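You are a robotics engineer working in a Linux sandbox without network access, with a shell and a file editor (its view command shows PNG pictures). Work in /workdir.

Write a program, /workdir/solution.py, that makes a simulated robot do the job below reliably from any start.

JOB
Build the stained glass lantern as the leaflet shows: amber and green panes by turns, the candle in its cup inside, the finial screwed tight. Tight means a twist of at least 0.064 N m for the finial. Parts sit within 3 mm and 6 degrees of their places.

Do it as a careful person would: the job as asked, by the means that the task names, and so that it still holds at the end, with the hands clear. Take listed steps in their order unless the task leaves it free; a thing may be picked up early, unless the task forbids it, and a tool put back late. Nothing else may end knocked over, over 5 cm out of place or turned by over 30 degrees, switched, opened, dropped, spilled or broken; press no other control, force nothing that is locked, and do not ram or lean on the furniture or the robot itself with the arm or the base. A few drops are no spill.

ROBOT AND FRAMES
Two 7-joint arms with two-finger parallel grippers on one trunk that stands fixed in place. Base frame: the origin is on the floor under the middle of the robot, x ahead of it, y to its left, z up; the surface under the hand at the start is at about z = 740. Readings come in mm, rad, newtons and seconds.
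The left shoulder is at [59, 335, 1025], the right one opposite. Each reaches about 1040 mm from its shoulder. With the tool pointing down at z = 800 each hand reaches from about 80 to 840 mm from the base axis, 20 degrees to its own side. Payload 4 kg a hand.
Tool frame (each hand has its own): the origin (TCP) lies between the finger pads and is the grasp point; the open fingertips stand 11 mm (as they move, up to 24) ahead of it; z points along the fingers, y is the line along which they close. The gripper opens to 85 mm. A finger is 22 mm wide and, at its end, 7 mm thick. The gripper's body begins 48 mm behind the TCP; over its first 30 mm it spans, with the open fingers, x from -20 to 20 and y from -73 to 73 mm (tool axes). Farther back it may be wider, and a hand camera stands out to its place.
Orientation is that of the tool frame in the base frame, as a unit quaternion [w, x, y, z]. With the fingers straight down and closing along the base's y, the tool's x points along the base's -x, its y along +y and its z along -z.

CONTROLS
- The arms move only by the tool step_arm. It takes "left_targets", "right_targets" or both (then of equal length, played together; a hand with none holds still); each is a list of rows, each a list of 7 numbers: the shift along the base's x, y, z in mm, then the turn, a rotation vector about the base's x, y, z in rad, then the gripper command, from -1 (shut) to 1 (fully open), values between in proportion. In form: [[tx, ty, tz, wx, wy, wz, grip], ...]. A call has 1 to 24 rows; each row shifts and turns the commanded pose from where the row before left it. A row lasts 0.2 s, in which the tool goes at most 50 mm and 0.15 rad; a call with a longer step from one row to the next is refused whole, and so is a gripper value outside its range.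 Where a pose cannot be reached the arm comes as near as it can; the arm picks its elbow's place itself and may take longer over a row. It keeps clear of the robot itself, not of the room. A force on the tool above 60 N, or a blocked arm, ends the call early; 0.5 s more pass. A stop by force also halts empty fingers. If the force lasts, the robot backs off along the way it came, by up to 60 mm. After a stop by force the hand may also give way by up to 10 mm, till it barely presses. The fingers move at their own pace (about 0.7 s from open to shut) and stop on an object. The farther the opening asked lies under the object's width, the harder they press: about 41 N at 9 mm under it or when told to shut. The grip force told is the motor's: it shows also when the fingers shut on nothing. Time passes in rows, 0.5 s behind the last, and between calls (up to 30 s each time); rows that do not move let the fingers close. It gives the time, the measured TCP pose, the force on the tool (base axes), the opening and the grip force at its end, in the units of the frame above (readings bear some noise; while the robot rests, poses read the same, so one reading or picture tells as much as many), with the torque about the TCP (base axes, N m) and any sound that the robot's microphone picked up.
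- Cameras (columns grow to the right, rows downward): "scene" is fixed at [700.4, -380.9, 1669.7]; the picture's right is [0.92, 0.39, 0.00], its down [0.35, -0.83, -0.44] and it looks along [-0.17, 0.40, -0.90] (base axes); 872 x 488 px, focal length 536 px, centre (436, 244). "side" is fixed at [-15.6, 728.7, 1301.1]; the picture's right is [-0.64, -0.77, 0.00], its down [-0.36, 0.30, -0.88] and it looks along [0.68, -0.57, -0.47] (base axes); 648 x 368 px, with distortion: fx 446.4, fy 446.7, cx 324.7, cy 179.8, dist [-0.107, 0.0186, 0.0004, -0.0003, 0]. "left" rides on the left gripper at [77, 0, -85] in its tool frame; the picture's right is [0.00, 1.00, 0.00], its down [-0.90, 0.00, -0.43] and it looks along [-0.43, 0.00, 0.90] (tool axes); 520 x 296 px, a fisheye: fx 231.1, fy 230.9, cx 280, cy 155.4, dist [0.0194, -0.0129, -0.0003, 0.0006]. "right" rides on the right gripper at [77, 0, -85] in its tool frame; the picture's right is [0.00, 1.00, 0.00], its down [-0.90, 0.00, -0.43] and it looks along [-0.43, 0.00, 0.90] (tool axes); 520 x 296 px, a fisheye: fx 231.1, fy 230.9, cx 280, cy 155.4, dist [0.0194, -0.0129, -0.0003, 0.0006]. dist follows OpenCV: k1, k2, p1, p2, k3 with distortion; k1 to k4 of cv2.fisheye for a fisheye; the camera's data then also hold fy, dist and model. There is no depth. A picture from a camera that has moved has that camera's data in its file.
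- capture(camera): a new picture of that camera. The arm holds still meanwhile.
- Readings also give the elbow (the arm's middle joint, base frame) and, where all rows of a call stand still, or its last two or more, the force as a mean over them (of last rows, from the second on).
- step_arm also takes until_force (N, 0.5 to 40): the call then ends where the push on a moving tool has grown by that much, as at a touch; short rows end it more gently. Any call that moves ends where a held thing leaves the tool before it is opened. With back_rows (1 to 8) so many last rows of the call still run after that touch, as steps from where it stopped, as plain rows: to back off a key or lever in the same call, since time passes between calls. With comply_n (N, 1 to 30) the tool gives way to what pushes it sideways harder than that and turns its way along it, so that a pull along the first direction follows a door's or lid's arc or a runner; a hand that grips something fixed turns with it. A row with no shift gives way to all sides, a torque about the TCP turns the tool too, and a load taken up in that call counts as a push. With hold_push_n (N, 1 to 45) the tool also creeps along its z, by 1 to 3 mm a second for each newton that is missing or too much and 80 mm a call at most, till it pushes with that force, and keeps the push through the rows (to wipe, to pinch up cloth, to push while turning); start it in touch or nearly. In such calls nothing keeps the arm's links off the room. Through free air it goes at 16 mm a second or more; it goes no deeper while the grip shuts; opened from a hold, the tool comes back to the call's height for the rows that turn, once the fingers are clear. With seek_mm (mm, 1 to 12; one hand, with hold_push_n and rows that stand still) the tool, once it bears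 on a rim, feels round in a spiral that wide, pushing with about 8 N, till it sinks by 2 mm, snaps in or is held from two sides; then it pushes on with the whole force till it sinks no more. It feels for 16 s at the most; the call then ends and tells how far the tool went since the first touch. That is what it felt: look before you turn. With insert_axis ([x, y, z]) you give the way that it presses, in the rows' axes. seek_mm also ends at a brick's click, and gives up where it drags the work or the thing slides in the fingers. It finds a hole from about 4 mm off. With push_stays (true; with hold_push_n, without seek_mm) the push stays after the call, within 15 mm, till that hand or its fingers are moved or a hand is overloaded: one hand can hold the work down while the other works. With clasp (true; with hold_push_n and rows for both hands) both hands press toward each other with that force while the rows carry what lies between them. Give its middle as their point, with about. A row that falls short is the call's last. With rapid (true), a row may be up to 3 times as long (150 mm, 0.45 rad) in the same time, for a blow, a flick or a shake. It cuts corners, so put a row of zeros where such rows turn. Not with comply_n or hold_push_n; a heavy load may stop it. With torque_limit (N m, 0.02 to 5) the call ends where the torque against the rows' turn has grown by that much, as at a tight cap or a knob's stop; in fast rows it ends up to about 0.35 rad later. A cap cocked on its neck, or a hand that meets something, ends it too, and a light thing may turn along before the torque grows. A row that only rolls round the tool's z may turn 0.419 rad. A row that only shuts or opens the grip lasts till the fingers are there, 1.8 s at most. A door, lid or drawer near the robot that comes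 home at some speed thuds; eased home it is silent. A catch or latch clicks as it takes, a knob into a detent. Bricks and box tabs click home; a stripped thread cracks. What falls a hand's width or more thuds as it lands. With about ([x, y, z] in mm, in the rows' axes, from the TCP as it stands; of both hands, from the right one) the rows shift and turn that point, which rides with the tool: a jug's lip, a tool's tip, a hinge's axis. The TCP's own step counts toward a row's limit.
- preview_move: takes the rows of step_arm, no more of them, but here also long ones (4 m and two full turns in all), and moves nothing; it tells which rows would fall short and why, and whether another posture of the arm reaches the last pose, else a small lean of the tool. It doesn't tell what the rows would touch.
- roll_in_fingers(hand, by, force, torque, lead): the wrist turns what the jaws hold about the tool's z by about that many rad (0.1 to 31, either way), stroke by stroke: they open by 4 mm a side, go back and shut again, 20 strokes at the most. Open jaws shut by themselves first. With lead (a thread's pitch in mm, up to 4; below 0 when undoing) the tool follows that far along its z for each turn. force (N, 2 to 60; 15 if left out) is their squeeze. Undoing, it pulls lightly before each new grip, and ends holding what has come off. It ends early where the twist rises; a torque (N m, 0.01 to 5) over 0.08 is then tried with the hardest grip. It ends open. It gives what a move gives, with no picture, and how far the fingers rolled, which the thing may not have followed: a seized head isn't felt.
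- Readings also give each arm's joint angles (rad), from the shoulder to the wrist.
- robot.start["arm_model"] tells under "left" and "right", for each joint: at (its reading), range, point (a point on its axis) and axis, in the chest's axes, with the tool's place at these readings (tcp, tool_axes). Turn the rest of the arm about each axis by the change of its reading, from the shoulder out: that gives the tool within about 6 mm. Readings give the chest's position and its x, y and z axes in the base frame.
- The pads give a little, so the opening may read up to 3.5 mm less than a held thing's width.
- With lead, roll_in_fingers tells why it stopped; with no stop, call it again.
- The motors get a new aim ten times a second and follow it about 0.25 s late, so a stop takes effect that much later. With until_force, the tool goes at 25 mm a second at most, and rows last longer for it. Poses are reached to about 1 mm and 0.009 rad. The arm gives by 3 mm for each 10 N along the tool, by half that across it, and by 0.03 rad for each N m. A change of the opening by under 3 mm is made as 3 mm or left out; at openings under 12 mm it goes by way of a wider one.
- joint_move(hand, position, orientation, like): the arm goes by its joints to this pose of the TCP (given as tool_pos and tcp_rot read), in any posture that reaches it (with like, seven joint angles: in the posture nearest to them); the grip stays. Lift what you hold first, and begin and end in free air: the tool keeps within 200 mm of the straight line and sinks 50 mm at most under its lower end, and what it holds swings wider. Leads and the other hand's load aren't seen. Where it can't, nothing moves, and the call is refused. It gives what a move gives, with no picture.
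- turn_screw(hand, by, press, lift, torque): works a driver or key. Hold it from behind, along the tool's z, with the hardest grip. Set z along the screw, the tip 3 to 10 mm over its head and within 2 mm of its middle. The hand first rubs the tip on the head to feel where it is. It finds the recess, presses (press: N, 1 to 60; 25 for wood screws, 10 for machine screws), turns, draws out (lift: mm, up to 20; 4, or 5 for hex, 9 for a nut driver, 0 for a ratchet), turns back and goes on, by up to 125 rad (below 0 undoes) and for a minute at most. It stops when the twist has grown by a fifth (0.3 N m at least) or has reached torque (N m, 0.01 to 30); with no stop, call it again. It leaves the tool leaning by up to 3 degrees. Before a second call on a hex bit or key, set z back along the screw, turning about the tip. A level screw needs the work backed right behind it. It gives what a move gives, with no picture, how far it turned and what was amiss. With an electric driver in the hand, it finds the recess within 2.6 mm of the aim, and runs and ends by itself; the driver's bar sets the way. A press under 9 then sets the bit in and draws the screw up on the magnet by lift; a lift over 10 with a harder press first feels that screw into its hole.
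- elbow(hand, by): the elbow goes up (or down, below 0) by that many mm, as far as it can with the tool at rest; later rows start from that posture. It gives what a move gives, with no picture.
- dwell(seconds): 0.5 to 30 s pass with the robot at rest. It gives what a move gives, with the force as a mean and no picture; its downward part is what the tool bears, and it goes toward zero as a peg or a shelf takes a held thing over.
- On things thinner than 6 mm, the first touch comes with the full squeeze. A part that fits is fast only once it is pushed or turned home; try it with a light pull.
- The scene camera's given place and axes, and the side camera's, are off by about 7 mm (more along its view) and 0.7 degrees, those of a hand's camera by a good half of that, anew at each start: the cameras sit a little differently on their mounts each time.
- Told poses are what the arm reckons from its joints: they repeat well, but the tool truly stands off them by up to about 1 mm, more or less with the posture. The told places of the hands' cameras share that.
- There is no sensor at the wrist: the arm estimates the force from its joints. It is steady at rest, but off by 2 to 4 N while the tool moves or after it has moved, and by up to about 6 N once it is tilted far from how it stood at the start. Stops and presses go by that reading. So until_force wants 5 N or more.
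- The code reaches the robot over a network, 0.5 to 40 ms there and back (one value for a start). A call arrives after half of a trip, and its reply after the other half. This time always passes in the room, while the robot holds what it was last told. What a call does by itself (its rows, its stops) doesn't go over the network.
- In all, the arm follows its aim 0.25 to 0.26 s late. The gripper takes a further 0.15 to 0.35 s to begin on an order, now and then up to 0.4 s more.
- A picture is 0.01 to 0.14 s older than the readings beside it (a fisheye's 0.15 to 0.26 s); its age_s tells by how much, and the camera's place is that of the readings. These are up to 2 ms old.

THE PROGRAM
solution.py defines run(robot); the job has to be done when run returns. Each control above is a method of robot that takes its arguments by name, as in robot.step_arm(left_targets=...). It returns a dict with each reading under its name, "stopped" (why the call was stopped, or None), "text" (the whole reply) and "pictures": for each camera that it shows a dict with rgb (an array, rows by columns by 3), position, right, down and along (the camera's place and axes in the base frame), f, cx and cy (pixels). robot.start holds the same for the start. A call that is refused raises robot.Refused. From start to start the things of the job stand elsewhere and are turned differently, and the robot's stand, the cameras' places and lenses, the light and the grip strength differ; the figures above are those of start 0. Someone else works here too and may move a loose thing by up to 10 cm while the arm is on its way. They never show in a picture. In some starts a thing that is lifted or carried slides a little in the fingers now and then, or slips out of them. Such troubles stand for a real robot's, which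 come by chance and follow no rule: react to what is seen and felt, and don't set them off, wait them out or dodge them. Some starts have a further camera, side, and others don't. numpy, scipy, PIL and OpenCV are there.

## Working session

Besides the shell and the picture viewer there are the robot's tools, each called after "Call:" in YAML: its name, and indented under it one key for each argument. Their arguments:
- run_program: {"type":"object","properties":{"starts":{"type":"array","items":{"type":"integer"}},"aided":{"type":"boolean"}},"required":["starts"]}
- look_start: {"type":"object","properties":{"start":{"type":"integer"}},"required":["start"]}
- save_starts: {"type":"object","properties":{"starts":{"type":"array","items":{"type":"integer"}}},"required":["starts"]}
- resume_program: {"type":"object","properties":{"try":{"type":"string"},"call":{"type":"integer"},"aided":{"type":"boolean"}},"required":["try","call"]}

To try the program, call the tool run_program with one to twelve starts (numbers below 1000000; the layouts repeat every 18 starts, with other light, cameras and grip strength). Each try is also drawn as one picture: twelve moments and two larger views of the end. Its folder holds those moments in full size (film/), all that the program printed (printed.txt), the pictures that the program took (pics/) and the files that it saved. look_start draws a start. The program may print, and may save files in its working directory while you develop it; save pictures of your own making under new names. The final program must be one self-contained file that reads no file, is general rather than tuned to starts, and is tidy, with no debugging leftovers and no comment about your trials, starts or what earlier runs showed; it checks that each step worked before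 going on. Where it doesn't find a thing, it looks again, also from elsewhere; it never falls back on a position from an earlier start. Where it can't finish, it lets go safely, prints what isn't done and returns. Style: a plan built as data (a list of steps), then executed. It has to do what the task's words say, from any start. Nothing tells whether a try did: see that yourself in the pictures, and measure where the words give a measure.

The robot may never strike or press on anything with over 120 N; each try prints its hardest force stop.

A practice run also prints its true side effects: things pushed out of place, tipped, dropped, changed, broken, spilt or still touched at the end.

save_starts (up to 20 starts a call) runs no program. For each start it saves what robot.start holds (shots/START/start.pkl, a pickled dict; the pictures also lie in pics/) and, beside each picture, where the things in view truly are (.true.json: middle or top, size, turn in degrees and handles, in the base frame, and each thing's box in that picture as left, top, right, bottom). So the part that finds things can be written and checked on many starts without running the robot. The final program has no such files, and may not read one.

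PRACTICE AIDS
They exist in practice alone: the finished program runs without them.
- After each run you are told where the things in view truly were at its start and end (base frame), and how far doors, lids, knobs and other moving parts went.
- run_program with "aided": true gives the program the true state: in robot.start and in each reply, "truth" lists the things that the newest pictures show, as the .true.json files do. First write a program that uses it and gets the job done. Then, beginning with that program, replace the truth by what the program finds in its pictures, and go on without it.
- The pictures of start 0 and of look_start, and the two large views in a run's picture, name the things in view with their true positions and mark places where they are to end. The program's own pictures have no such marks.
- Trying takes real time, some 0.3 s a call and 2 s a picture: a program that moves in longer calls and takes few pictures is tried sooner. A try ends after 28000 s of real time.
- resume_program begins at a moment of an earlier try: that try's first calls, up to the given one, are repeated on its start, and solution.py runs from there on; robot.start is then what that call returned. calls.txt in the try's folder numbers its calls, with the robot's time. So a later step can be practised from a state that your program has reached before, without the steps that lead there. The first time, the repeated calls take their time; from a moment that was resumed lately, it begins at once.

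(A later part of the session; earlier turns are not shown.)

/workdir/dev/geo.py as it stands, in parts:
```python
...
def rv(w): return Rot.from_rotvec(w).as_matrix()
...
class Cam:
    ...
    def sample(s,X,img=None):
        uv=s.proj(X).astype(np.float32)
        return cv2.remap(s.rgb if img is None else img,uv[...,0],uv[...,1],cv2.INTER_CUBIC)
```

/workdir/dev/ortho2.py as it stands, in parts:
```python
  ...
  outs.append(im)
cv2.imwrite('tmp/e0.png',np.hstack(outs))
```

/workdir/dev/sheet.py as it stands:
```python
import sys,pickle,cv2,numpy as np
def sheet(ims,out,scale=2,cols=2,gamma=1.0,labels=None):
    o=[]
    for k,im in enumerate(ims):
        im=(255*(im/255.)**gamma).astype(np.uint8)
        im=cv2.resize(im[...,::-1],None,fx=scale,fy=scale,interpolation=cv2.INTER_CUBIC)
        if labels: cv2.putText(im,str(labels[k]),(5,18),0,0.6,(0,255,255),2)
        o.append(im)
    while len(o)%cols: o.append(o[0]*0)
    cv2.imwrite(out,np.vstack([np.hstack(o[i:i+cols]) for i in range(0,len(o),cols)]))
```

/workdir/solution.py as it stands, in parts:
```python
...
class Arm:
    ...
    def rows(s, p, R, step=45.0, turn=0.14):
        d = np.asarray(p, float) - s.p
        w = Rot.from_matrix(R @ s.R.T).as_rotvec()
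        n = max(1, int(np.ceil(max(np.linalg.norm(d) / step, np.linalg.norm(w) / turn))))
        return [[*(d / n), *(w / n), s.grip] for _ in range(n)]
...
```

View /workdir/runs/005_start0/film.png

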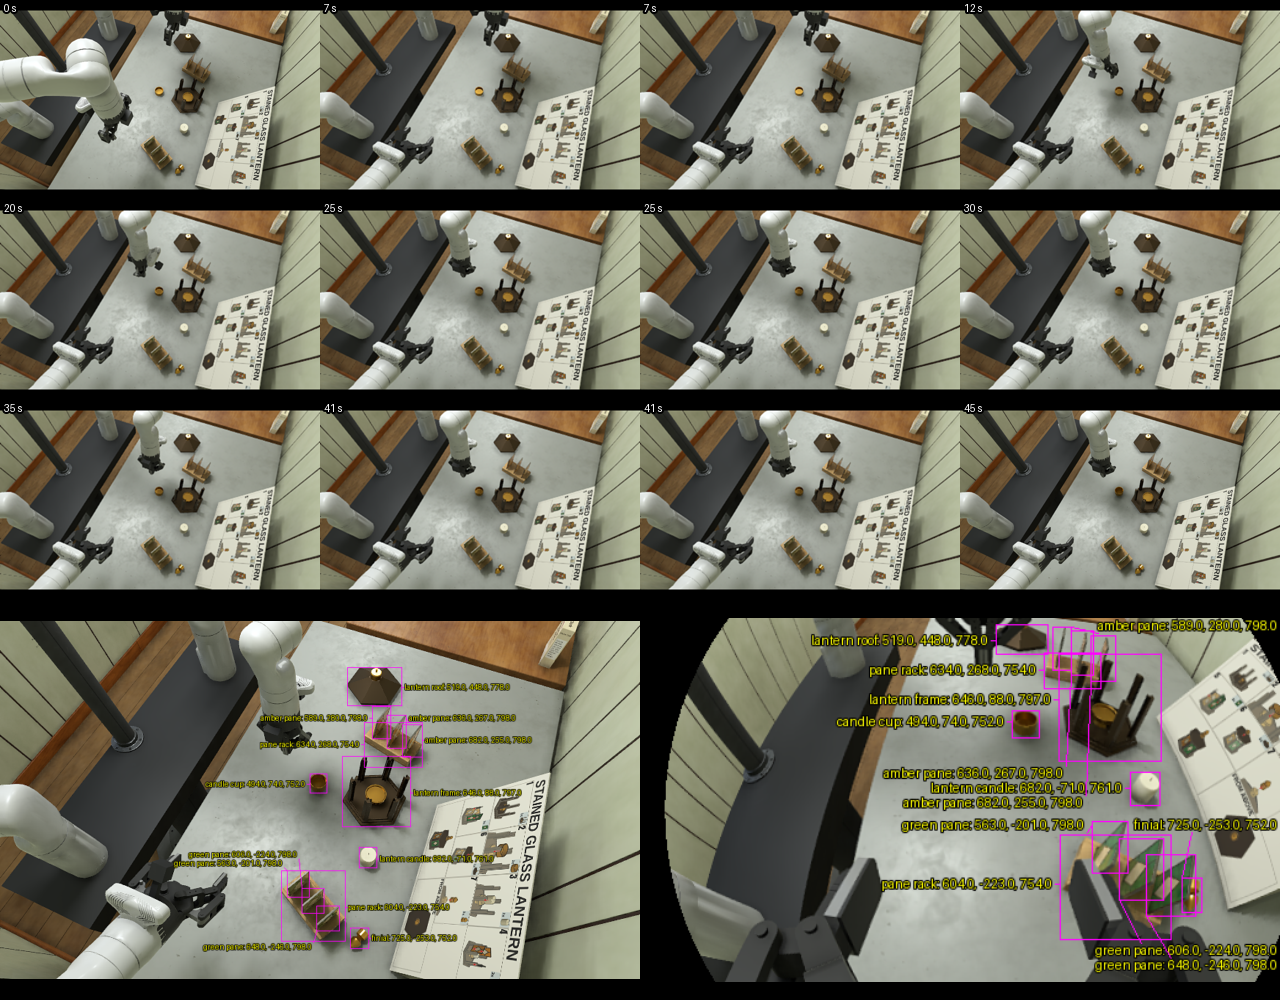

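```bash
cd /workdir && cat > dev/kin0.py <<'EOF'
import sys; sys.path.insert(0,'dev')
from geo import *
st=pickle.load(open('shots/0/start.pkl','rb'))
class Kin:
    def __init__(s,st,side):
        m=st['arm_model'][side]; s.at=np.array(m['at']); s.rng=np.array(m['range'])
        A=np.array(st['chest axes']).T; o=np.array(st['chest position'])
        s.pt=np.array(m['point'])@A.T+o; s.ax=np.array(m['axis'])@A.T; s.ax/=np.linalg.norm(s.ax,axis=1)[:,None]
        s.tcp=A@m['tcp']+o; s.R=A@np.array(m['tool_axes']).T
    def fk(s,q):
        R=np.eye(3); t=np.zeros(3); P=[];A=[]
        for i in range(7):
            P.append(R@s.pt[i]+t); A.append(R@s.ax[i])
            Ri=rv(s.ax[i]*(q[i]-s.at[i])); t=t+R@(s.pt[i]-Ri@s.pt[i]); R=R@Ri
        return R@s.tcp+t,R@s.R,np.array(P),np.array(A)
    def follow(s,q,p1,R1,W=np.ones(7),pull=0,q0=None):
        p0,R0,_,_=s.fk(q); w=Rot.from_matrix(R1@R0.T).as_rotvec()
        n=int(max(np.linalg.norm(p1-p0)/10,np.linalg.norm(w)/.03))+2
        for k in list(range(1,n+1))+[n,n]:
            pt=p0+(p1-p0)*k/n; Rt=rv(w*k/n)@R0
            p,R,P,A=s.fk(q)
            J=np.vstack([np.cross(A,p-P).T/1000,A.T])*W
            e=np.r_[(pt-p)/1000,Rot.from_matrix(Rt@R.T).as_rotvec()]
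            q=q+W*(J.T@np.linalg.solve(J@J.T+1e-6*np.eye(6),e))
        return q
if __name__=='__main__':
    K=Kin(st,'left')
    log=pickle.load(open('runs/004_start0/log.pkl','rb'))[:22]
    q=np.array(st['left_joint angles'])
    for e in log:
        p,R,P,A=K.fk(e['q'])
        q=K.follow(q,e['p'],e['R'])
        print(e['tag'],(p-e['p']).round(1),(q-e['q']).round(2))
    for i in range(18):
        s=pickle.load(open(f'shots/{i}/start.pkl','rb'))
        print(i,s['right_elbow'],s['right_joint angles'],s['left_elbow'],s['left_joint angles'],s['left_tcp_rot'])
EOF
python3 dev/kin0.py
```

```text
ring0 [ 0.3 -0.2  0.2] [ 0.   -0.    0.01 -0.   -0.01  0.    0.  ]
top0 [-0.1 -0.6 -0.1] [ 0.   -0.    0.01  0.   -0.   -0.    0.  ]
ring30 [ 0.1 -0.4  0.4] [-0.   -0.    0.    0.   -0.01 -0.    0.  ]
top30 [ 0.3 -0.7  0. ] [ 0.   -0.    0.01  0.   -0.01 -0.    0.  ]
ring60 [ 0.5 -0.  -0.1] [ 0. -0.  0. -0. -0.  0.  0.]
top60 [ 0.1 -1.2 -0.1] [ 0.   -0.    0.01  0.   -0.   -0.    0.  ]
ring90 [0.2 0.1 0.1] [ 0.   -0.    0.01  0.   -0.01 -0.    0.  ]
top90 [-0.2  0.2  0.2] [ 0.   -0.    0.01 -0.   -0.01 -0.    0.01]
ring120 [ 0.  -0.  -0.3] [ 0.   -0.    0.01  0.   -0.01 -0.    0.01]
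top120 [ 0.5 -0.2 -0. ] [ 0.01 -0.    0.01  0.   -0.01 -0.    0.01]
ring150 [-0.4 -1.4 -0.7] [ 0.   -0.    0.01  0.   -0.01  0.    0.01]
top150 [ 0.6 -0.8  0.6] [ 0.01  0.    0.01  0.   -0.01  0.    0.01]
ring180 [-0.9 -0.5 -0.5] [ 0.01  0.    0.02 -0.   -0.01  0.    0.01]
top180 [ 0.  -0.5 -0.1] [ 0.01  0.    0.02 -0.   -0.01  0.    0.01]
ring210 [-0.3  0.6 -0.3] [ 0.01  0.    0.02  0.   -0.02 -0.    0.01]
top210 [ 0.4 -0.   0.1] [ 0.01  0.    0.02  0.   -0.02  0.    0.01]
ring240 [-1.  -0.9 -0.3] [ 0.01  0.    0.03  0.   -0.02  0.    0.01]
top240 [-0.6 -1.3 -0.1] [ 0.01  0.    0.03  0.   -0.02  0.    0.01]
ring270 [-0.1  0.1 -0.7] [ 0. -0.  0.  0. -0.  0.  0.]
top270 [-0.8 -1.1 -0.6] [ 0.    0.    0.01 -0.   -0.01  0.    0.  ]
ring300 [ 0.4 -0.4  0.5] [ 0.    0.    0.01  0.   -0.01  0.    0.01]
top300 [ 0.1  0.5 -0.2] [ 0.    0.    0.01  0.   -0.01 -0.    0.01]
0 [246.1, -437.1, 1387.0] [-0.48, 0.548, -1.168, 1.422, 0.503, 1.494, 2.471] [234.8, 361.0, 1406.1] [-0.138, 0.443, -0.623, 1.436, 0.26, 1.344, 2.644] [0.0, 0.0, 1.0, 0.0]
1 [161.9, -392.0, 1428.9] [-0.471, 0.298, -1.084, 1.538, 0.264, 1.464, 2.519] [265.1, 396.9, 1386.0] [-0.278, 0.55, -0.888, 1.497, 0.435, 1.299, 2.487] [0.001, 0.0, 1.0, 0.0]
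2 [223.9, -504.0, 1371.0] [-0.766, 0.618, -1.48, 1.548, 0.616, 1.536, 2.424] [285.9, 303.0, 1379.0] [0.145, 0.578, -0.508, 1.248, 0.272, 1.382, 2.51] [0.0, 0.0, 1.0, 0.0]
3 [315.9, -227.2, 1341.7] [0.417, 0.703, 1.14, 1.295, -0.63, 1.518, -2.492] [222.9, 311.0, 1412.0] [0.154, 0.408, -0.571, 1.426, 0.222, 1.37, 2.412] [0.001, 0.001, 1.0, 0.0]
4 [189.9, -343.9, 1425.0] [-0.051, 0.325, -0.707, 1.421, 0.209, 1.473, 2.492] [190.9, 364.1, 1422.9] [-0.197, 0.339, -0.862, 1.506, 0.258, 1.414, 2.466] [0.0, 0.0, 1.0, 0.0]
5 [221.9, -478.0, 1384.0] [-0.693, 0.564, -1.382, 1.471, 0.553, 1.555, 2.475] [293.1, 265.9, 1369.2] [0.293, 0.618, -0.435, 0.986, 0.246, 1.583, 2.491] [0.0, 0.001, 1.0, 0.0]
6 [211.9, -462.0, 1394.2] [-0.665, 0.515, -1.316, 1.414, 0.497, 1.583, 2.531] [178.0, 344.1, 1428.9] [-0.059, 0.295, -0.646, 1.534, 0.183, 1.374, 2.541] [0.001, 0.001, 1.0, 0.002]
7 [189.1, -324.8, 1424.9] [0.089, 0.319, -0.552, 1.354, 0.166, 1.513, 2.515] [184.9, 351.0, 1425.9] [-0.12, 0.312, -0.424, 1.408, 0.127, 1.449, 2.843] [0.0, 0.001, 1.0, 0.0]
8 [253.1, -382.1, 1394.8] [-0.223, 0.508, -0.85, 1.354, 0.377, 1.443, 2.531] [89.2, 359.9, 1444.1] [-0.667, 0.098, 0.086, 1.698, -0.009, 1.347, -2.388] [0.0, 0.0, 1.0, 0.0]
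9 [221.0, -468.1, 1388.1] [-0.66, 0.543, -1.339, 1.44, 0.527, 1.564, 2.496] [268.9, 321.8, 1389.8] [0.066, 0.527, -0.494, 1.374, 0.25, 1.302, 2.573] [0.0, 0.0, 1.0, 0.0]
10 [246.1, -459.1, 1380.1] [-0.564, 0.583, -1.216, 1.553, 0.552, 1.393, 2.442] [193.1, 327.9, 1423.9] [0.065, 0.328, -0.55, 1.513, 0.175, 1.351, 2.512] [0.0, 0.0, 1.0, 0.001]
11 [243.9, -446.0, 1385.0] [-0.524, 0.555, -1.005, 1.504, 0.473, 1.342, 2.621] [214.8, 400.2, 1409.8] [-0.386, 0.41, 0.414, 1.37, -0.166, 1.393, -2.344] [0.002, 0.0, 1.0, 0.0]
12 [222.0, -472.0, 1386.1] [-0.672, 0.552, -1.356, 1.454, 0.539, 1.559, 2.485] [187.0, 349.0, 1426.1] [-0.091, 0.319, -0.735, 1.454, 0.215, 1.449, 2.498] [0.0, 0.0, 1.0, 0.0]
13 [202.1, -471.1, 1394.8] [-0.728, 0.51, -1.363, 1.429, 0.497, 1.592, 2.548] [255.1, 358.0, 1397.0] [-0.106, 0.496, -0.691, 1.354, 0.312, 1.4, 2.566] [0.0, 0.001, 1.0, 0.0]
14 [193.1, -341.0, 1423.9] [-0.031, 0.333, -0.691, 1.435, 0.211, 1.449, 2.484] [263.0, 368.9, 1391.9] [-0.157, 0.524, -0.792, 1.36, 0.37, 1.408, 2.519] [0.001, 0.001, 1.0, 0.001]
15 [232.1, -509.1, 1364.0] [-0.757, 0.646, -1.487, 1.576, 0.644, 1.518, 2.393] [294.1, 304.2, 1374.0] [0.136, 0.6, -0.567, 1.218, 0.312, 1.407, 2.471] [0.0, 0.001, 1.0, 0.0]
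16 [259.7, -425.1, 1383.1] [-0.403, 0.567, -1.08, 1.466, 0.503, 1.405, 2.449] [187.0, 315.1, 1426.0] [0.164, 0.316, -0.45, 1.377, 0.136, 1.48, 2.536] [0.0, 0.0, 1.0, 0.0]
17 [227.2, -423.1, 1400.0] [-0.466, 0.483, -1.038, 1.466, 0.417, 1.426, 2.56] [187.9, 321.1, 1425.0] [0.115, 0.318, -0.504, 1.403, 0.154, 1.459, 2.525] [0.0, 0.0, 1.0, 0.0]
```

```bash
cd /workdir && cat > dev/plan_view.py <<'EOF'
import sys; sys.path.insert(0,'dev')
from geo import *
outs=[]
for i in range(18):
    s=pickle.load(open(f'shots/{i}/start.pkl','rb'))
    X,Y=np.meshgrid(np.arange(1200,100,-5.),np.arange(900,-900,-5.),indexing='ij')
    P=np.stack([X,Y,0*X+740],-1)
    a=Cam(s['pictures']['right']).sample(P); b=Cam(s['pictures']['left']).sample(P)
    im=np.where((Y<0)[...,None],a,b)[...,::-1].copy()
    for y in (-700,-600,-500,0,500,700): cv2.line(im,(int((900-y)/5),0),(int((900-y)/5),220),(0,0,255),1)
    for x in (300,800,1000): cv2.line(im,(0,int((1200-x)/5)),(360,int((1200-x)/5)),(255,0,0),1)
    cv2.putText(im,str(i),(3,15),0,.6,(0,255,255),2)
    outs.append(im)
cv2.imwrite('tmp/e0.png',np.vstack([np.hstack(outs[k:k+4]) for k in (0,4,8,12)]+[np.hstack(outs[16:]+outs[:2])]))
EOF
python3 dev/plan_view.py
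```

```text
(no output)
```

View /workdir/tmp/e0.png

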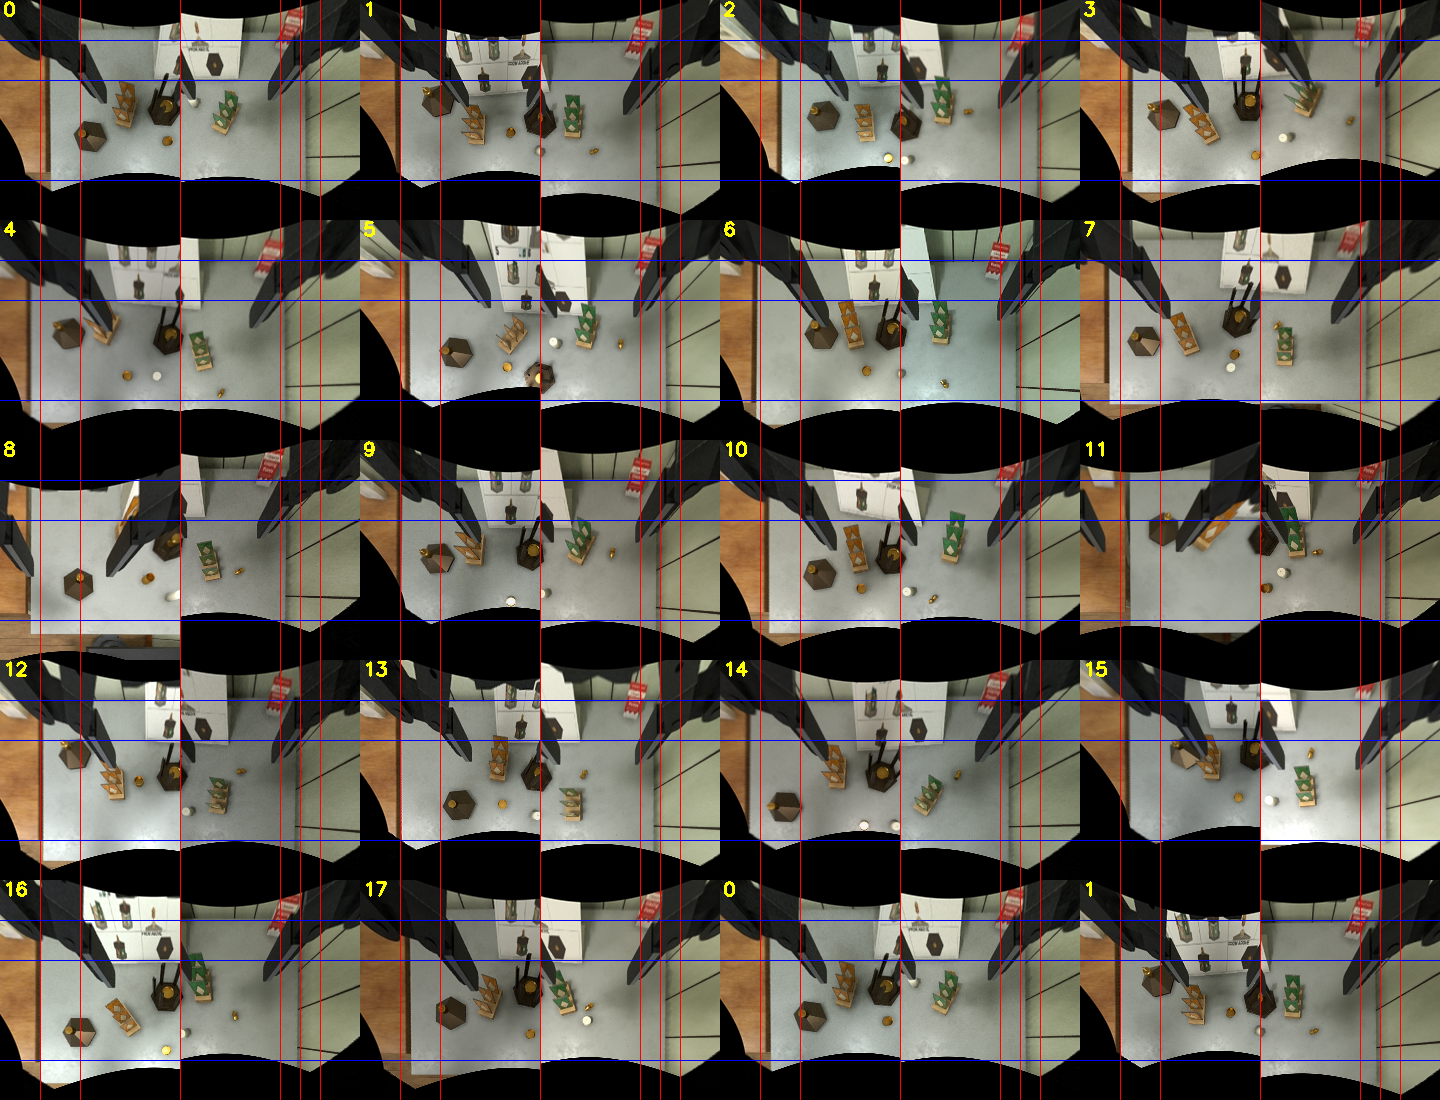

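```bash
cd /workdir && cat > dev/lib1.py <<'EOF'
import numpy as np, pickle
from scipy.spatial.transform import Rotation as Rot
rad = np.radians
def rv(w): return Rot.from_rotvec(w).as_matrix()
def rz(a): return rv([0, 0, a])
def ry(a): return rv([0, a, 0])
def rx(a): return rv([a, 0, 0])
DOWN = np.diag([-1.0, 1.0, -1.0])
def yawR(deg): return rz(rad(deg)) @ DOWN
LOG = []
def tip(w):
    return 11 + 13 * np.sqrt(max(0, 1 - (w / 85) ** 2)) ** 1.0

class Arm:
    def __init__(s, robot, side):
        s.robot, s.side = robot, side
        s.read(robot.start)
        s.grip = s.w / 42.5 - 1 if robot.start[side + '_finger_force'] < 5 else -1
        s.grip = min(1, s.grip)
        s.ap, s.aR = s.p.copy(), s.R.copy()
    def read(s, r):
        s.last = r
        s.p = np.array(r[s.side + '_tool_pos'], float)
        q = r[s.side + '_tcp_rot']
        s.R = Rot.from_quat([q[1], q[2], q[3], q[0]]).as_matrix()
        s.q = np.array(r[s.side + '_joint angles'])
        s.F = np.array(r[s.side + '_wrist_force'])
        s.T = np.array(r[s.side + '_wrist_torque'])
        s.w = r[s.side + '_grip_width']
        extra = [l for l in r['text'].split('\n') if not l.startswith(('left', 'right', 'time_s', 'chest', 'stops so', 'hardest'))]
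        if extra: print('   >>', extra)
    def sync(s):
        s.ap, s.aR = s.p.copy(), s.R.copy()
    def play(s, rows, **kw):
        for i in range(0, len(rows), 24):
            part = [[float(x) for x in row] for row in rows[i:i + 24]]
            r = s.robot.step_arm(**{s.side + '_targets': part}, **kw)
            s.read(r)
            for row in part:
                s.ap = s.ap + row[:3]; s.aR = rv(row[3:6]) @ s.aR
            if r['stopped'] or 'hold_push_n' in kw:
                s.sync()
                break
        return r
    def go(s, p, R=None, step=45.0, turn=0.14, **kw):
        R = s.aR if R is None else R
        d = np.asarray(p, float) - s.ap
        w = Rot.from_matrix(R @ s.aR.T).as_rotvec()
        n = max(1, int(np.ceil(max(np.linalg.norm(d) / step, np.linalg.norm(w) / turn))))
        return s.play([[*(d / n), *(w / n), s.grip] for _ in range(n)], **kw)
    def by(s, d, **kw):
        return s.go(s.ap + d, **kw)
    def jaws(s, w):
        s.grip = float(np.clip(w / 42.5 - 1, -1, 1))
        r = s.play([[0, 0, 0, 0, 0, 0, s.grip]])
        print('jaws', w, '->', s.w, r[s.side + '_finger_force'])
    def snap(s, tag, cam=None):
        s.play([[0, 0, 0, 0, 0, 0, s.grip]])
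        r = s.robot.capture(camera=cam or s.side)
        LOG.append(dict(tag=tag, side=s.side, p=s.p, R=s.R, pic=r['pictures'][cam or s.side], w=s.w, q=s.q, truth=r.get('truth')))
        pickle.dump(LOG, open('log.pkl', 'wb'))
        return r.get('truth')
    def show(s, tag):
        print(tag, 'p', s.p, 'aim', s.ap.round(1), 'F', s.F, 'T', s.T, 'w', s.w)
def tr(T, name):
    return [(t['centre'], t['yaw'], t['tilt'], t['foot_top_z']) for t in (T or []) if name in t['name']]
EOF
cat > dev/explore4.py <<'EOF'
def run(robot):
    L, Rr = Arm(robot, 'left'), Arm(robot, 'right')
    c = np.array([645.9, 87.9, 0])
    Z = lambda z: np.array([0, 0, z])
    Rr.go([400, -280, 1050], DOWN)
    # fingertip reach at several openings
    L.go([420, 200, 800], yawR(25))
    for w in (56, 45, 25, 0):
        L.jaws(w)
        L.go([420, 200, 770]); L.by([0, 0, -15], step=1, until_force=5); L.show(f'table w={w}')
        L.go([420, 200, 800])
    L.jaws(65)
    L.go([494, 74, 830]); L.snap('cup_pre')
    L.go([494, 74, 770], step=20); L.jaws(30); L.snap('cup_grip')
    L.go([494, 74, 920]); L.snap('cup_up')
    L.go(c + Z(920)); L.snap('cup_over')
    L.go(c + Z(820), step=20); L.snap('cup_near'); L.show('near')
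    L.by([0, 0, -24], step=1, until_force=5); L.show('cup touch'); print(tr(L.snap('cup_touch'), 'cup'))
    L.jaws(55)
    L.go(c + Z(920), step=20); print(tr(L.snap('cup_done'), 'cup'))
    L.go([682, -71, 920]); L.go([682, -71, 840]); L.snap('candle_pre')
    L.go([682, -71, 786], step=20); L.jaws(28)
    L.go([682, -71, 930]); L.snap('candle_up')
    L.go(c + Z(930)); L.go(c + Z(855), step=20); L.snap('candle_near')
    L.go(c + Z(832), step=3, until_force=5); L.show('candle 1')
    L.by([0, 0, -16], step=1, until_force=5); L.show('candle touch'); print(tr(L.snap('candle_touch'), 'candle'))
    L.jaws(50)
    L.go(c + Z(920), step=20); print(tr(L.snap('candle_done'), 'candle'))
    # pane by its edges
    L.jaws(72)
    L.go([589, 280, 920], yawR(-15)); L.go([589, 280, 885]); L.snap('pane_pre')
    L.go([590.5, 279.6, 854], step=10); L.jaws(45); L.snap('pane_grip')
    L.by([0, 0, 30], step=5); L.by([0, 0, 95]); print(tr(L.snap('pane_up'), 'amber'))
    n = rz(rad(175)) @ [1, 0, 0]
    L.go(c + 56 * n + Z(979), yawR(-5)); print(tr(L.snap('pane_over'), 'amber'))
    L.go(c + 56 * n + Z(965)); print(tr(L.snap('pane_over2'), 'amber'))
    L.snap('scene', 'scene')
EOF
cat dev/lib1.py dev/explore4.py > solution.py
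```

```text
(no output)
```

Call:
run_program:
  starts: [0]
  aided: true

```text
start 0: the program ran to its end; ended at 86 s after 84 calls; force stops 1, the hardest at 116 N; side effects: ln amber is still touched; picture: runs/006_start0/film.png
truly, at the start (base frame, mm): lantern frame middle [646.0, 88.0, 797.0], turned 85.0 degrees; candle cup middle [494.0, 74.0, 752.0], turned -109.0 degrees; lantern candle middle [682.0, -71.0, 761.0], turned -141.0 degrees; amber pane middle [589.0, 280.0, 798.0], turned -105.0 degrees; amber pane middle [636.0, 267.0, 798.0], turned -105.0 degrees; amber pane middle [682.0, 255.0, 798.0], turned -105.0 degrees; green pane middle [563.0, -201.0, 798.0], turned -117.0 degrees; green pane middle [606.0, -224.0, 798.0], turned -117.0 degrees; green pane middle [648.0, -246.0, 798.0], turned -117.0 degrees; lantern roof middle [519.0, 448.0, 778.0], turned 81.0 degrees; finial middle [725.0, -253.0, 752.0], turned 68.0 degrees; pane rack middle [634.0, 268.0, 754.0], turned -105.0 degrees; pane rack middle [604.0, -223.0, 754.0], turned -117.0 degrees
truly, at the end (base frame, mm): lantern frame middle [634.0, 141.0, 797.0], turned 79.0 degrees; candle cup middle [635.0, 142.0, 786.0], turned -107.0 degrees; lantern candle middle [656.0, -43.0, 761.0], turned -140.0 degrees; amber pane middle [589.0, 93.0, 909.0], turned -95.0 degrees; amber pane middle [636.0, 267.0, 798.0], turned -105.0 degrees; amber pane middle [682.0, 255.0, 798.0], turned -105.0 degrees; green pane middle [563.0, -201.0, 798.0], turned -117.0 degrees; green pane middle [606.0, -224.0, 798.0], turned -117.0 degrees; green pane middle [648.0, -246.0, 798.0], turned -117.0 degrees; lantern roof middle [519.0, 448.0, 778.0], turned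 81.0 degrees; finial middle [725.0, -253.0, 752.0], turned 68.0 degrees; pane rack middle [634.0, 268.0, 754.0], turned -105.0 degrees; pane rack middle [604.0, -223.0, 754.0], turned -117.0 degrees; lantern leaflet middle [901.0, -72.0, 873.0], turned -89.0 degrees
 was asked; the commanded pose now lies on the row's line, as far along as the tool got"]
table w=25 p [419.8 199.7 764. ] aim [419.8 199.7 764. ] F [-0.6 -2.1 -1.2] T [ 0.13  0.01 -0.09] w 25.2
jaws 0 -> 0.0 29.6
   >> ["stopped in row 8 (left hand): the force on the tool changed by as much as was asked; the commanded pose now lies on the row's line, as far along as the tool got"]
table w=0 p [420.4 200.8 764.2] aim [420.4 200.8 764.2] F [ 1.3 -3.   1.1] T [0.44 0.16 0.08] w 0.0
jaws 65 -> 64.8 0.1
jaws 30 -> 43.6 41.2
near p [645.5  87.8 819.4] aim [645.9  87.9 820. ] F [-0.1 -0.7  0.1] T [ 0.19 -0.05  0.02] w 43.6
   >> ["stopped in row 20 (left hand): the force on the tool changed by as much as was asked; the commanded pose now lies on the row's line, as far along as the tool got"]
cup touch p [645.4  87.4 804.4] aim [645.4  87.4 804.4] F [-0.7 -0.1  0. ] T [ 0.09 -0.12  0.01] w 43.6
[([646.0, 87.0, 786.0], -110.0, 0, [774.0, 798.0])]
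jaws 55 -> 55.6 0.1
[([646.0, 87.0, 786.0], -110.0, 0, [774.0, 798.0])]
   >> ['stopped in row 3 (left hand): the force on the tool passed its limit at 116 N (the readings are from after the stop); the commanded pose is now the measured one']
jaws 28 -> 28.8 0.1
   >> ["stopped in row 3 (left hand): the force on the tool changed by as much as was asked; the commanded pose now lies on the row's line, as far along as the tool got"]
candle 1 p [639.7 129.5 784.7] aim [639.7 129.5 784.7] F [-3.3 -0.3  5.7] T [0.14 0.12 0.04] w 38.0
   >> ["stopped in row 5 (left hand): the force on the tool changed by as much as was asked; the commanded pose now lies on the row's line, as far along as the tool got"]
candle touch p [639.7 129.5 784.8] aim [639.7 129.5 784.8] F [-2.4 -1.1  1.1] T [0.13 0.02 0.05] w 38.0
[([635.0, 140.0, 787.0], -106.0, 2, [774.0, 799.0]), ([656.0, -43.0, 761.0], -140.0, 0, [740.0, 782.0])]
jaws 50 -> 52.8 0.4
[([635.0, 142.0, 786.0], -107.0, 0, [774.0, 798.0]), ([656.0, -43.0, 761.0], -140.0, 0, [740.0, 782.0])]
jaws 72 -> 72.4 0.1
jaws 45 -> 56.0 38.1
[([590.0, 280.0, 923.0], -105.0, 2, [873.0, 973.0]), ([636.0, 267.0, 798.0], -105.0, 2, [748.0, 848.0]), ([682.0, 255.0, 798.0], -105.0, 2, [748.0, 848.0])]
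[([589.0, 93.0, 923.0], -95.0, 2, [873.0, 973.0]), ([636.0, 267.0, 798.0], -105.0, 2, [748.0, 848.0]), ([682.0, 255.0, 798.0], -105.0, 2, [748.0, 848.0])]
[([589.0, 93.0, 909.0], -95.0, 2, [859.0, 959.0]), ([636.0, 267.0, 798.0], -105.0, 2, [748.0, 848.0]), ([682.0, 255.0, 798.0], -105.0, 2, [748.0, 848.0])]
```

```bash
cd /workdir; head -12 runs/006_start0/printed.txt | cut -c1-200; python3 -c "
import sys; sys.path.insert(0,'dev')
from sheet import *
log=pickle.load(open('runs/006_start0/log.pkl','rb'))
for i,e in enumerate(log): print(i,e['tag'],e['p'],[(t['centre']) for t in e['truth'] if 'lantern candle' in t['name']])
s=[log[i] for i in (1,4,5,7,12,14)]
sheet([e['pic']['rgb'] for e in s],f'tmp/e0.png',1.5,2,0.7,[e['tag'] for e in s])
"
```

```text
jaws 56 -> 56.4 0.0
   >> ["stopped in row 13 (left hand): the force on the tool changed by as much as was asked; the commanded pose now lies on the row's line, as far along as the tool got"]
table w=56 p [419.6 200.5 760. ] aim [419.6 200.5 760. ] F [-2.  -1.5  2.2] T [ 0.3  -0.31 -0.15] w 56.4
jaws 45 -> 45.2 0.1
   >> ["stopped in row 11 (left hand): the force on the tool changed by as much as was asked; the commanded pose now lies on the row's line, as far along as the tool got"]
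table w=45 p [420.7 199.8 762. ] aim [420.7 199.8 762. ] F [ 1.  -1.3  1.2] T [0.05 0.31 0.03] w 45.2
jaws 25 -> 25.2 0.0
   >> ["stopped in row 10 (left hand): the force on the tool changed by as much as was asked; the commanded pose now lies on the row's line, as far along as the tool got"]
table w=25 p [419.8 199.7 764. ] aim [419.8 199.7 764. ] F [-0.6 -2.1 -1.2] T [ 0.13  0.01 -0.09] w 25.2
jaws 0 -> 0.0 29.6
   >> ["stopped in row 8 (left hand): the force on the tool changed by as much as was asked; the commanded pose now lies on the row's line, as far along as the tool got"]
table w=0 p [420.4 200.8 764.2] aim [420.4 200.8 764.2] F [ 1.3 -3.   1.1] T [0.44 0.16 0.08] w 0.0
0 cup_pre [494.   73.7 829.8] [[682.0, -71.0, 761.0]]
1 cup_grip [494.   73.7 770.1] [[682.0, -71.0, 761.0]]
2 cup_up [493.3  73.6 920. ] [[682.0, -71.0, 761.0]]
3 cup_over [646.1  87.4 920. ] [[682.0, -71.0, 761.0]]
4 cup_near [645.5  87.8 819.4] [[682.0, -71.0, 761.0]]
5 cup_touch [645.4  87.4 804.4] [[682.0, -71.0, 761.0]]
6 cup_done [646.2  87.8 919.9] [[682.0, -71.0, 761.0]]
7 candle_pre [671.7 -24.9 840.2] [[682.0, -71.0, 761.0]]
8 candle_up [674.5 -41.9 834. ] [[656.0, -43.0, 761.0]]
9 candle_near [639.8 130.1 782.8] [[656.0, -43.0, 761.0]]
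10 candle_touch [639.7 129.5 784.8] [[656.0, -43.0, 761.0]]
11 candle_done [647.3  88.4 919.1] [[656.0, -43.0, 761.0]]
12 pane_pre [590.1 280.2 884.4] [[656.0, -43.0, 761.0]]
13 pane_grip [591.9 279.9 853.4] [[656.0, -43.0, 761.0]]
14 pane_up [591.4 280.  978.4] [[656.0, -43.0, 761.0]]
15 pane_over [590.9  93.2 978.3] [[656.0, -43.0, 761.0]]
16 pane_over2 [591.4  93.3 964.3] [[656.0, -43.0, 761.0]]
17 scene [591.4  93.3 964.4] [[656.0, -43.0, 761.0]]
```

View /workdir/tmp/e0.png

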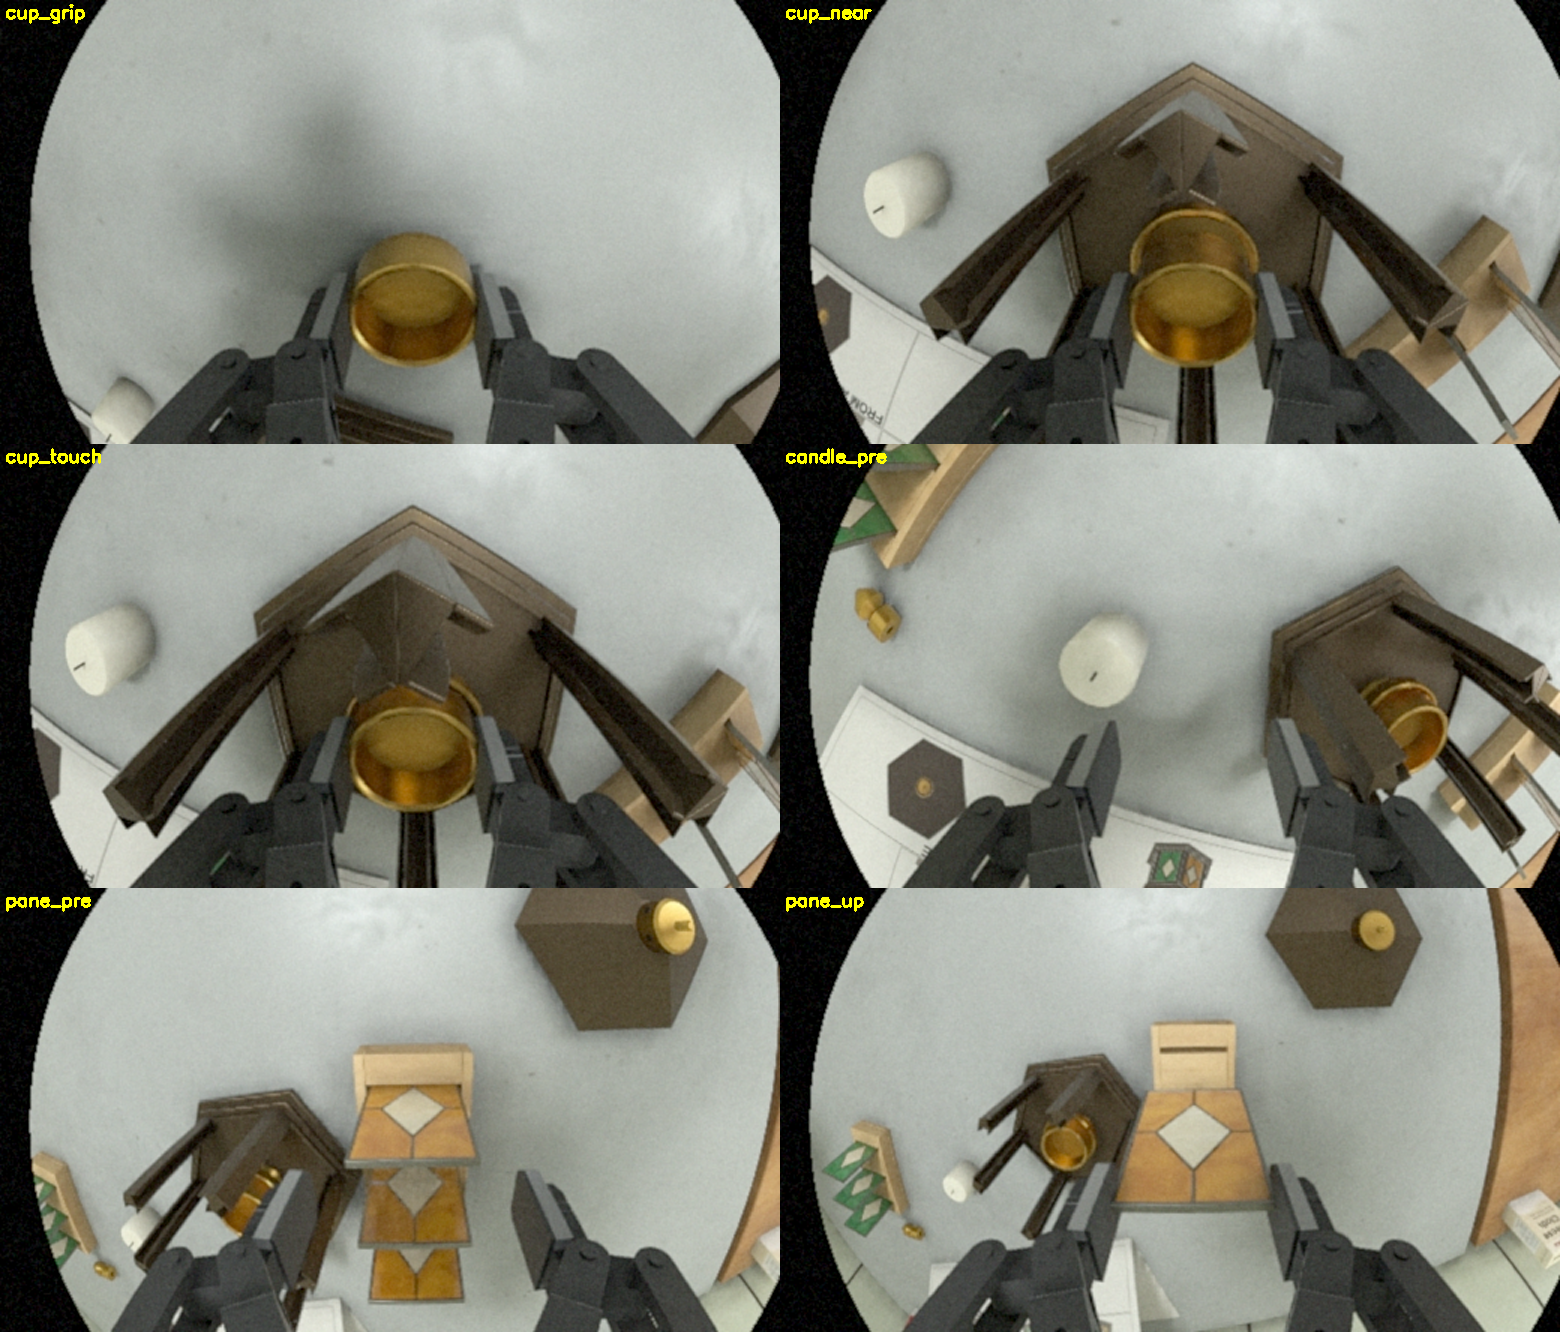

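```bash
cd /workdir && python3 - <<'EOF'
s=open('dev/lib1.py').read()
s=s.replace("if not l.startswith(('left', 'right', 'time_s', 'chest', 'stops so', 'hardest'))]","if not l.startswith(('left_', 'right_', 'left joints', 'right joints', 'time_s', 'chest', 'stops so', 'hardest', 'stopped in row'))]")
s=s.replace("""            for row in part:
                s.ap = s.ap + row[:3]; s.aR = rv(row[3:6]) @ s.aR
            if r['stopped'] or 'hold_push_n' in kw:
                s.sync()
                break
""","""            a0, R0 = s.ap, s.aR
            for row in part:
                s.ap = s.ap + row[:3]; s.aR = rv(row[3:6]) @ s.aR
            if r['stopped'] and 'as much as' in r['stopped']:
                d = s.ap - a0; f = np.clip((s.p - a0) @ d / (d @ d), -1, 1)
                s.ap = a0 + f * d; s.aR = rv(f * Rot.from_matrix(s.aR @ R0.T).as_rotvec()) @ R0
                break
            if r['stopped'] or 'hold_push_n' in kw:
                print('STOP', r['stopped'])
                s.sync()
                break
            if np.linalg.norm(s.p - s.ap) > 6: raise RuntimeError(f'short {s.p} {s.ap} ' + r['text'])
""")
s=s.replace("""    return 11 + 13 * np.sqrt(max(0, 1 - (w / 85) ** 2)) ** 1.0""","""    return np.sqrt(57.2 ** 2 - (w / 2 - 6.1) ** 2) - 33""")
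open('dev/lib1.py','w').write(s)
EOF
cat > dev/explore5.py <<'EOF'
def run(robot):
    L, Rr = Arm(robot, 'left'), Arm(robot, 'right')
    c = np.array([645.9, 87.9, 0])
    Z = lambda z: np.array([0, 0, z])
    Rr.go([400, -280, 1050], DOWN)
    L.jaws(72)
    L.go([589, 280, 920], yawR(-15)); L.go([590.5, 279.6, 885])
    L.go([590.5, 279.6, 854], step=5, until_force=8); L.jaws(45)
    L.by([0, 0, 30], step=5); L.by([0, 0, 90])
    n = rz(rad(175)) @ [1, 0, 0]; t = rz(rad(85)) @ [1, 0, 0]
    R = rz(rad(-5)) @ ry(rad(-2)) @ DOWN
    L.go(c + 56 * n + Z(974), R); print(tr(L.snap('pane_over'), 'amber')[0])
    for dn, dt in [(0, 0), (0, .5), (0, -.5), (0, 1), (0, -1), (0, 1.5), (0, -1.5), (0, 2), (0, -2), (0, 3), (0, -3), (1, 0), (-1, 0), (2, 0), (-2, 0), (3, 0), (-3, 0), (4, 0), (-4, 0)]:
        L.go(c + (56 + dn) * n + dt * t + Z(965))
        r = L.by([0, 0, -12], step=1, until_force=6)
        e = L.p - c
        print((dn, dt), 'hit' if r['stopped'] else 'in ', 'n %.1f t %.1f z %.1f' % (e @ n - 56, e @ t, e[2]), L.F, L.T)
        L.by([0, 0, 965 - L.ap[2]], step=6)
        if dn == 0 and abs(dt) in (1, 2, 3) or abs(dn) >= 2:
            T = L.snap('t'); print('    ', tr(T, 'frame'), tr(T, 'amber')[0])
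EOF
cat dev/lib1.py dev/explore5.py > solution.py
```

```text
(no output)
```

Call:
run_program:
  starts: [0]
  aided: true

```text
start 0: the program ran to its end; ended at 106 s after 92 calls; force stops 0; side effects: ln amber is still touched; picture: runs/007_start0/film.png
truly, at the start (base frame, mm): lantern frame middle [646.0, 88.0, 797.0], turned 85.0 degrees; candle cup middle [494.0, 74.0, 752.0], turned -109.0 degrees; lantern candle middle [682.0, -71.0, 761.0], turned -141.0 degrees; amber pane middle [589.0, 280.0, 798.0], turned -105.0 degrees; amber pane middle [636.0, 267.0, 798.0], turned -105.0 degrees; amber pane middle [682.0, 255.0, 798.0], turned -105.0 degrees; green pane middle [563.0, -201.0, 798.0], turned -117.0 degrees; green pane middle [606.0, -224.0, 798.0], turned -117.0 degrees; green pane middle [648.0, -246.0, 798.0], turned -117.0 degrees; lantern roof middle [519.0, 448.0, 778.0], turned 81.0 degrees; finial middle [725.0, -253.0, 752.0], turned 68.0 degrees; pane rack middle [634.0, 268.0, 754.0], turned -105.0 degrees; pane rack middle [604.0, -223.0, 754.0], turned -117.0 degrees
truly, at the end (base frame, mm): lantern frame middle [646.0, 88.0, 797.0], turned 85.0 degrees; candle cup middle [494.0, 74.0, 752.0], turned -109.0 degrees; lantern candle middle [682.0, -71.0, 761.0], turned -141.0 degrees; amber pane middle [593.0, 93.0, 909.0], turned -95.0 degrees; amber pane middle [636.0, 267.0, 798.0], turned -105.0 degrees; amber pane middle [682.0, 255.0, 798.0], turned -105.0 degrees; green pane middle [563.0, -201.0, 798.0], turned -117.0 degrees; green pane middle [606.0, -224.0, 798.0], turned -117.0 degrees; green pane middle [648.0, -246.0, 798.0], turned -117.0 degrees; lantern roof middle [519.0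, 448.0, 778.0], turned 81.0 degrees; finial middle [725.0, -253.0, 752.0], turned 68.0 degrees; pane rack middle [634.0, 268.0, 754.0], turned -105.0 degrees; pane rack middle [604.0, -223.0, 754.0], turned -117.0 degrees; lantern leaflet middle [901.0, -72.0, 873.0], turned -89.0 degrees
25  0.06 -0.03]
(0, 0.5) in  n -0.3 t 1.1 z 952.8 [ 0.6 -2.1  0.1] [ 0.23  0.15 -0.05]
(0, -0.5) in  n -0.0 t -0.3 z 952.8 [ 0.3 -1.9 -0.2] [0.2  0.06 0.03]
(0, 1) in  n 0.0 t 1.2 z 953.2 [ 0.5 -2.6  0.7] [0.42 0.28 0.  ]
     [([646.0, 88.0, 797.0], 85.0, 0, [740.0, 855.0])] ([591.0, 94.0, 909.0], -95.0, 0, [858.0, 959.0])
(0, -1) in  n -0.1 t -0.4 z 952.9 [ 0.3 -1.1  0.8] [0.2  0.17 0.12]
     [([646.0, 88.0, 797.0], 85.0, 0, [740.0, 855.0])] ([590.0, 92.0, 909.0], -95.0, 0, [859.0, 959.0])
(0, 1.5) in  n -0.2 t 1.4 z 953.1 [ 1.2  0.7 -0.3] [-0.15  0.24 -0.02]
(0, -1.5) in  n 0.1 t -0.6 z 953.7 [-2.5  0.6  2.2] [ 0.25 -0.3   0.06]
(0, 2) in  n 0.4 t 1.8 z 953.5 [-0.7 -4.3 -1.6] [ 0.28 -0.2  -0.04]
     [([646.0, 88.0, 797.0], 85.0, 0, [740.0, 855.0])] ([590.0, 95.0, 909.0], -95.0, 0, [859.0, 959.0])
(0, -2) in  n -0.4 t -1.2 z 953.0 [-3.   0.7 -0.1] [ 0.43 -0.2  -0.12]
     [([646.0, 88.0, 797.0], 85.0, 0, [740.0, 855.0])] ([590.0, 90.0, 909.0], -95.0, 0, [859.0, 959.0])
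(0, 3) in  n -0.0 t 1.9 z 953.3 [-1.6 -2.6  0.8] [-0.18 -0.03  0.06]
     [([646.0, 88.0, 797.0], 85.0, 0, [740.0, 855.0])] ([591.0, 95.0, 909.0], -95.0, 0, [859.0, 960.0])
(0, -3) hit n -0.2 t -3.1 z 960.7 [ 1.  -2.6  0.8] [0.44 0.25 0.11]
     [([646.0, 88.0, 797.0], 85.0, 0, [740.0, 855.0])] ([590.0, 89.0, 909.0], -95.0, 0, [858.0, 959.0])
(1, 0) in  n 0.5 t 0.2 z 952.9 [ 0.3 -1.6  0.1] [ 0.25 -0.04 -0.14]
(-1, 0) in  n -0.4 t 0.8 z 953.5 [-0.7 -1.6 -0.5] [0.39 0.23 0.08]
(2, 0) in  n 1.8 t -0.1 z 953.0 [-0.4 -3.2  0. ] [ 0.49 -0.47  0.16]
     [([646.0, 88.0, 797.0], 85.0, 0, [740.0, 855.0])] ([588.0, 93.0, 909.0], -95.0, 0, [859.0, 959.0])
(-2, 0) in  n -1.7 t 0.2 z 953.2 [-1.2 -2.4 -1.6] [0.35 0.13 0.06]
     [([646.0, 88.0, 797.0], 85.0, 0, [740.0, 855.0])] ([592.0, 92.0, 909.0], -95.0, 1, [859.0, 959.0])
(3, 0) hit n 3.0 t -0.0 z 961.1 [ 1.8 -2.  -0.3] [0.44 0.32 0.12]
     [([646.0, 88.0, 797.0], 85.0, 0, [740.0, 855.0])] ([587.0, 92.0, 909.0], -95.0, 1, [859.0, 959.0])
(-3, 0) in  n -2.8 t 0.4 z 953.3 [-1.6 -1.4 -0.9] [0.32 0.45 0.07]
     [([646.0, 88.0, 797.0], 85.0, 0, [740.0, 855.0])] ([592.0, 92.0, 909.0], -95.0, 1, [859.0, 959.0])
(4, 0) hit n 4.3 t 0.5 z 961.2 [-1.9 -2.4  0.8] [ 0.5  -0.2  -0.02]
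     [([646.0, 88.0, 797.0], 85.0, 0, [740.0, 855.0])] ([585.0, 93.0, 909.0], -95.0, 1, [859.0, 959.0])
(-4, 0) in  n -3.5 t -0.1 z 952.9 [-1.8 -0.5 -1. ] [ 0.25  0.26 -0.05]
     [([646.0, 88.0, 797.0], 85.0, 0, [740.0, 855.0])] ([593.0, 93.0, 909.0], -95.0, 2, [859.0, 959.0])
```

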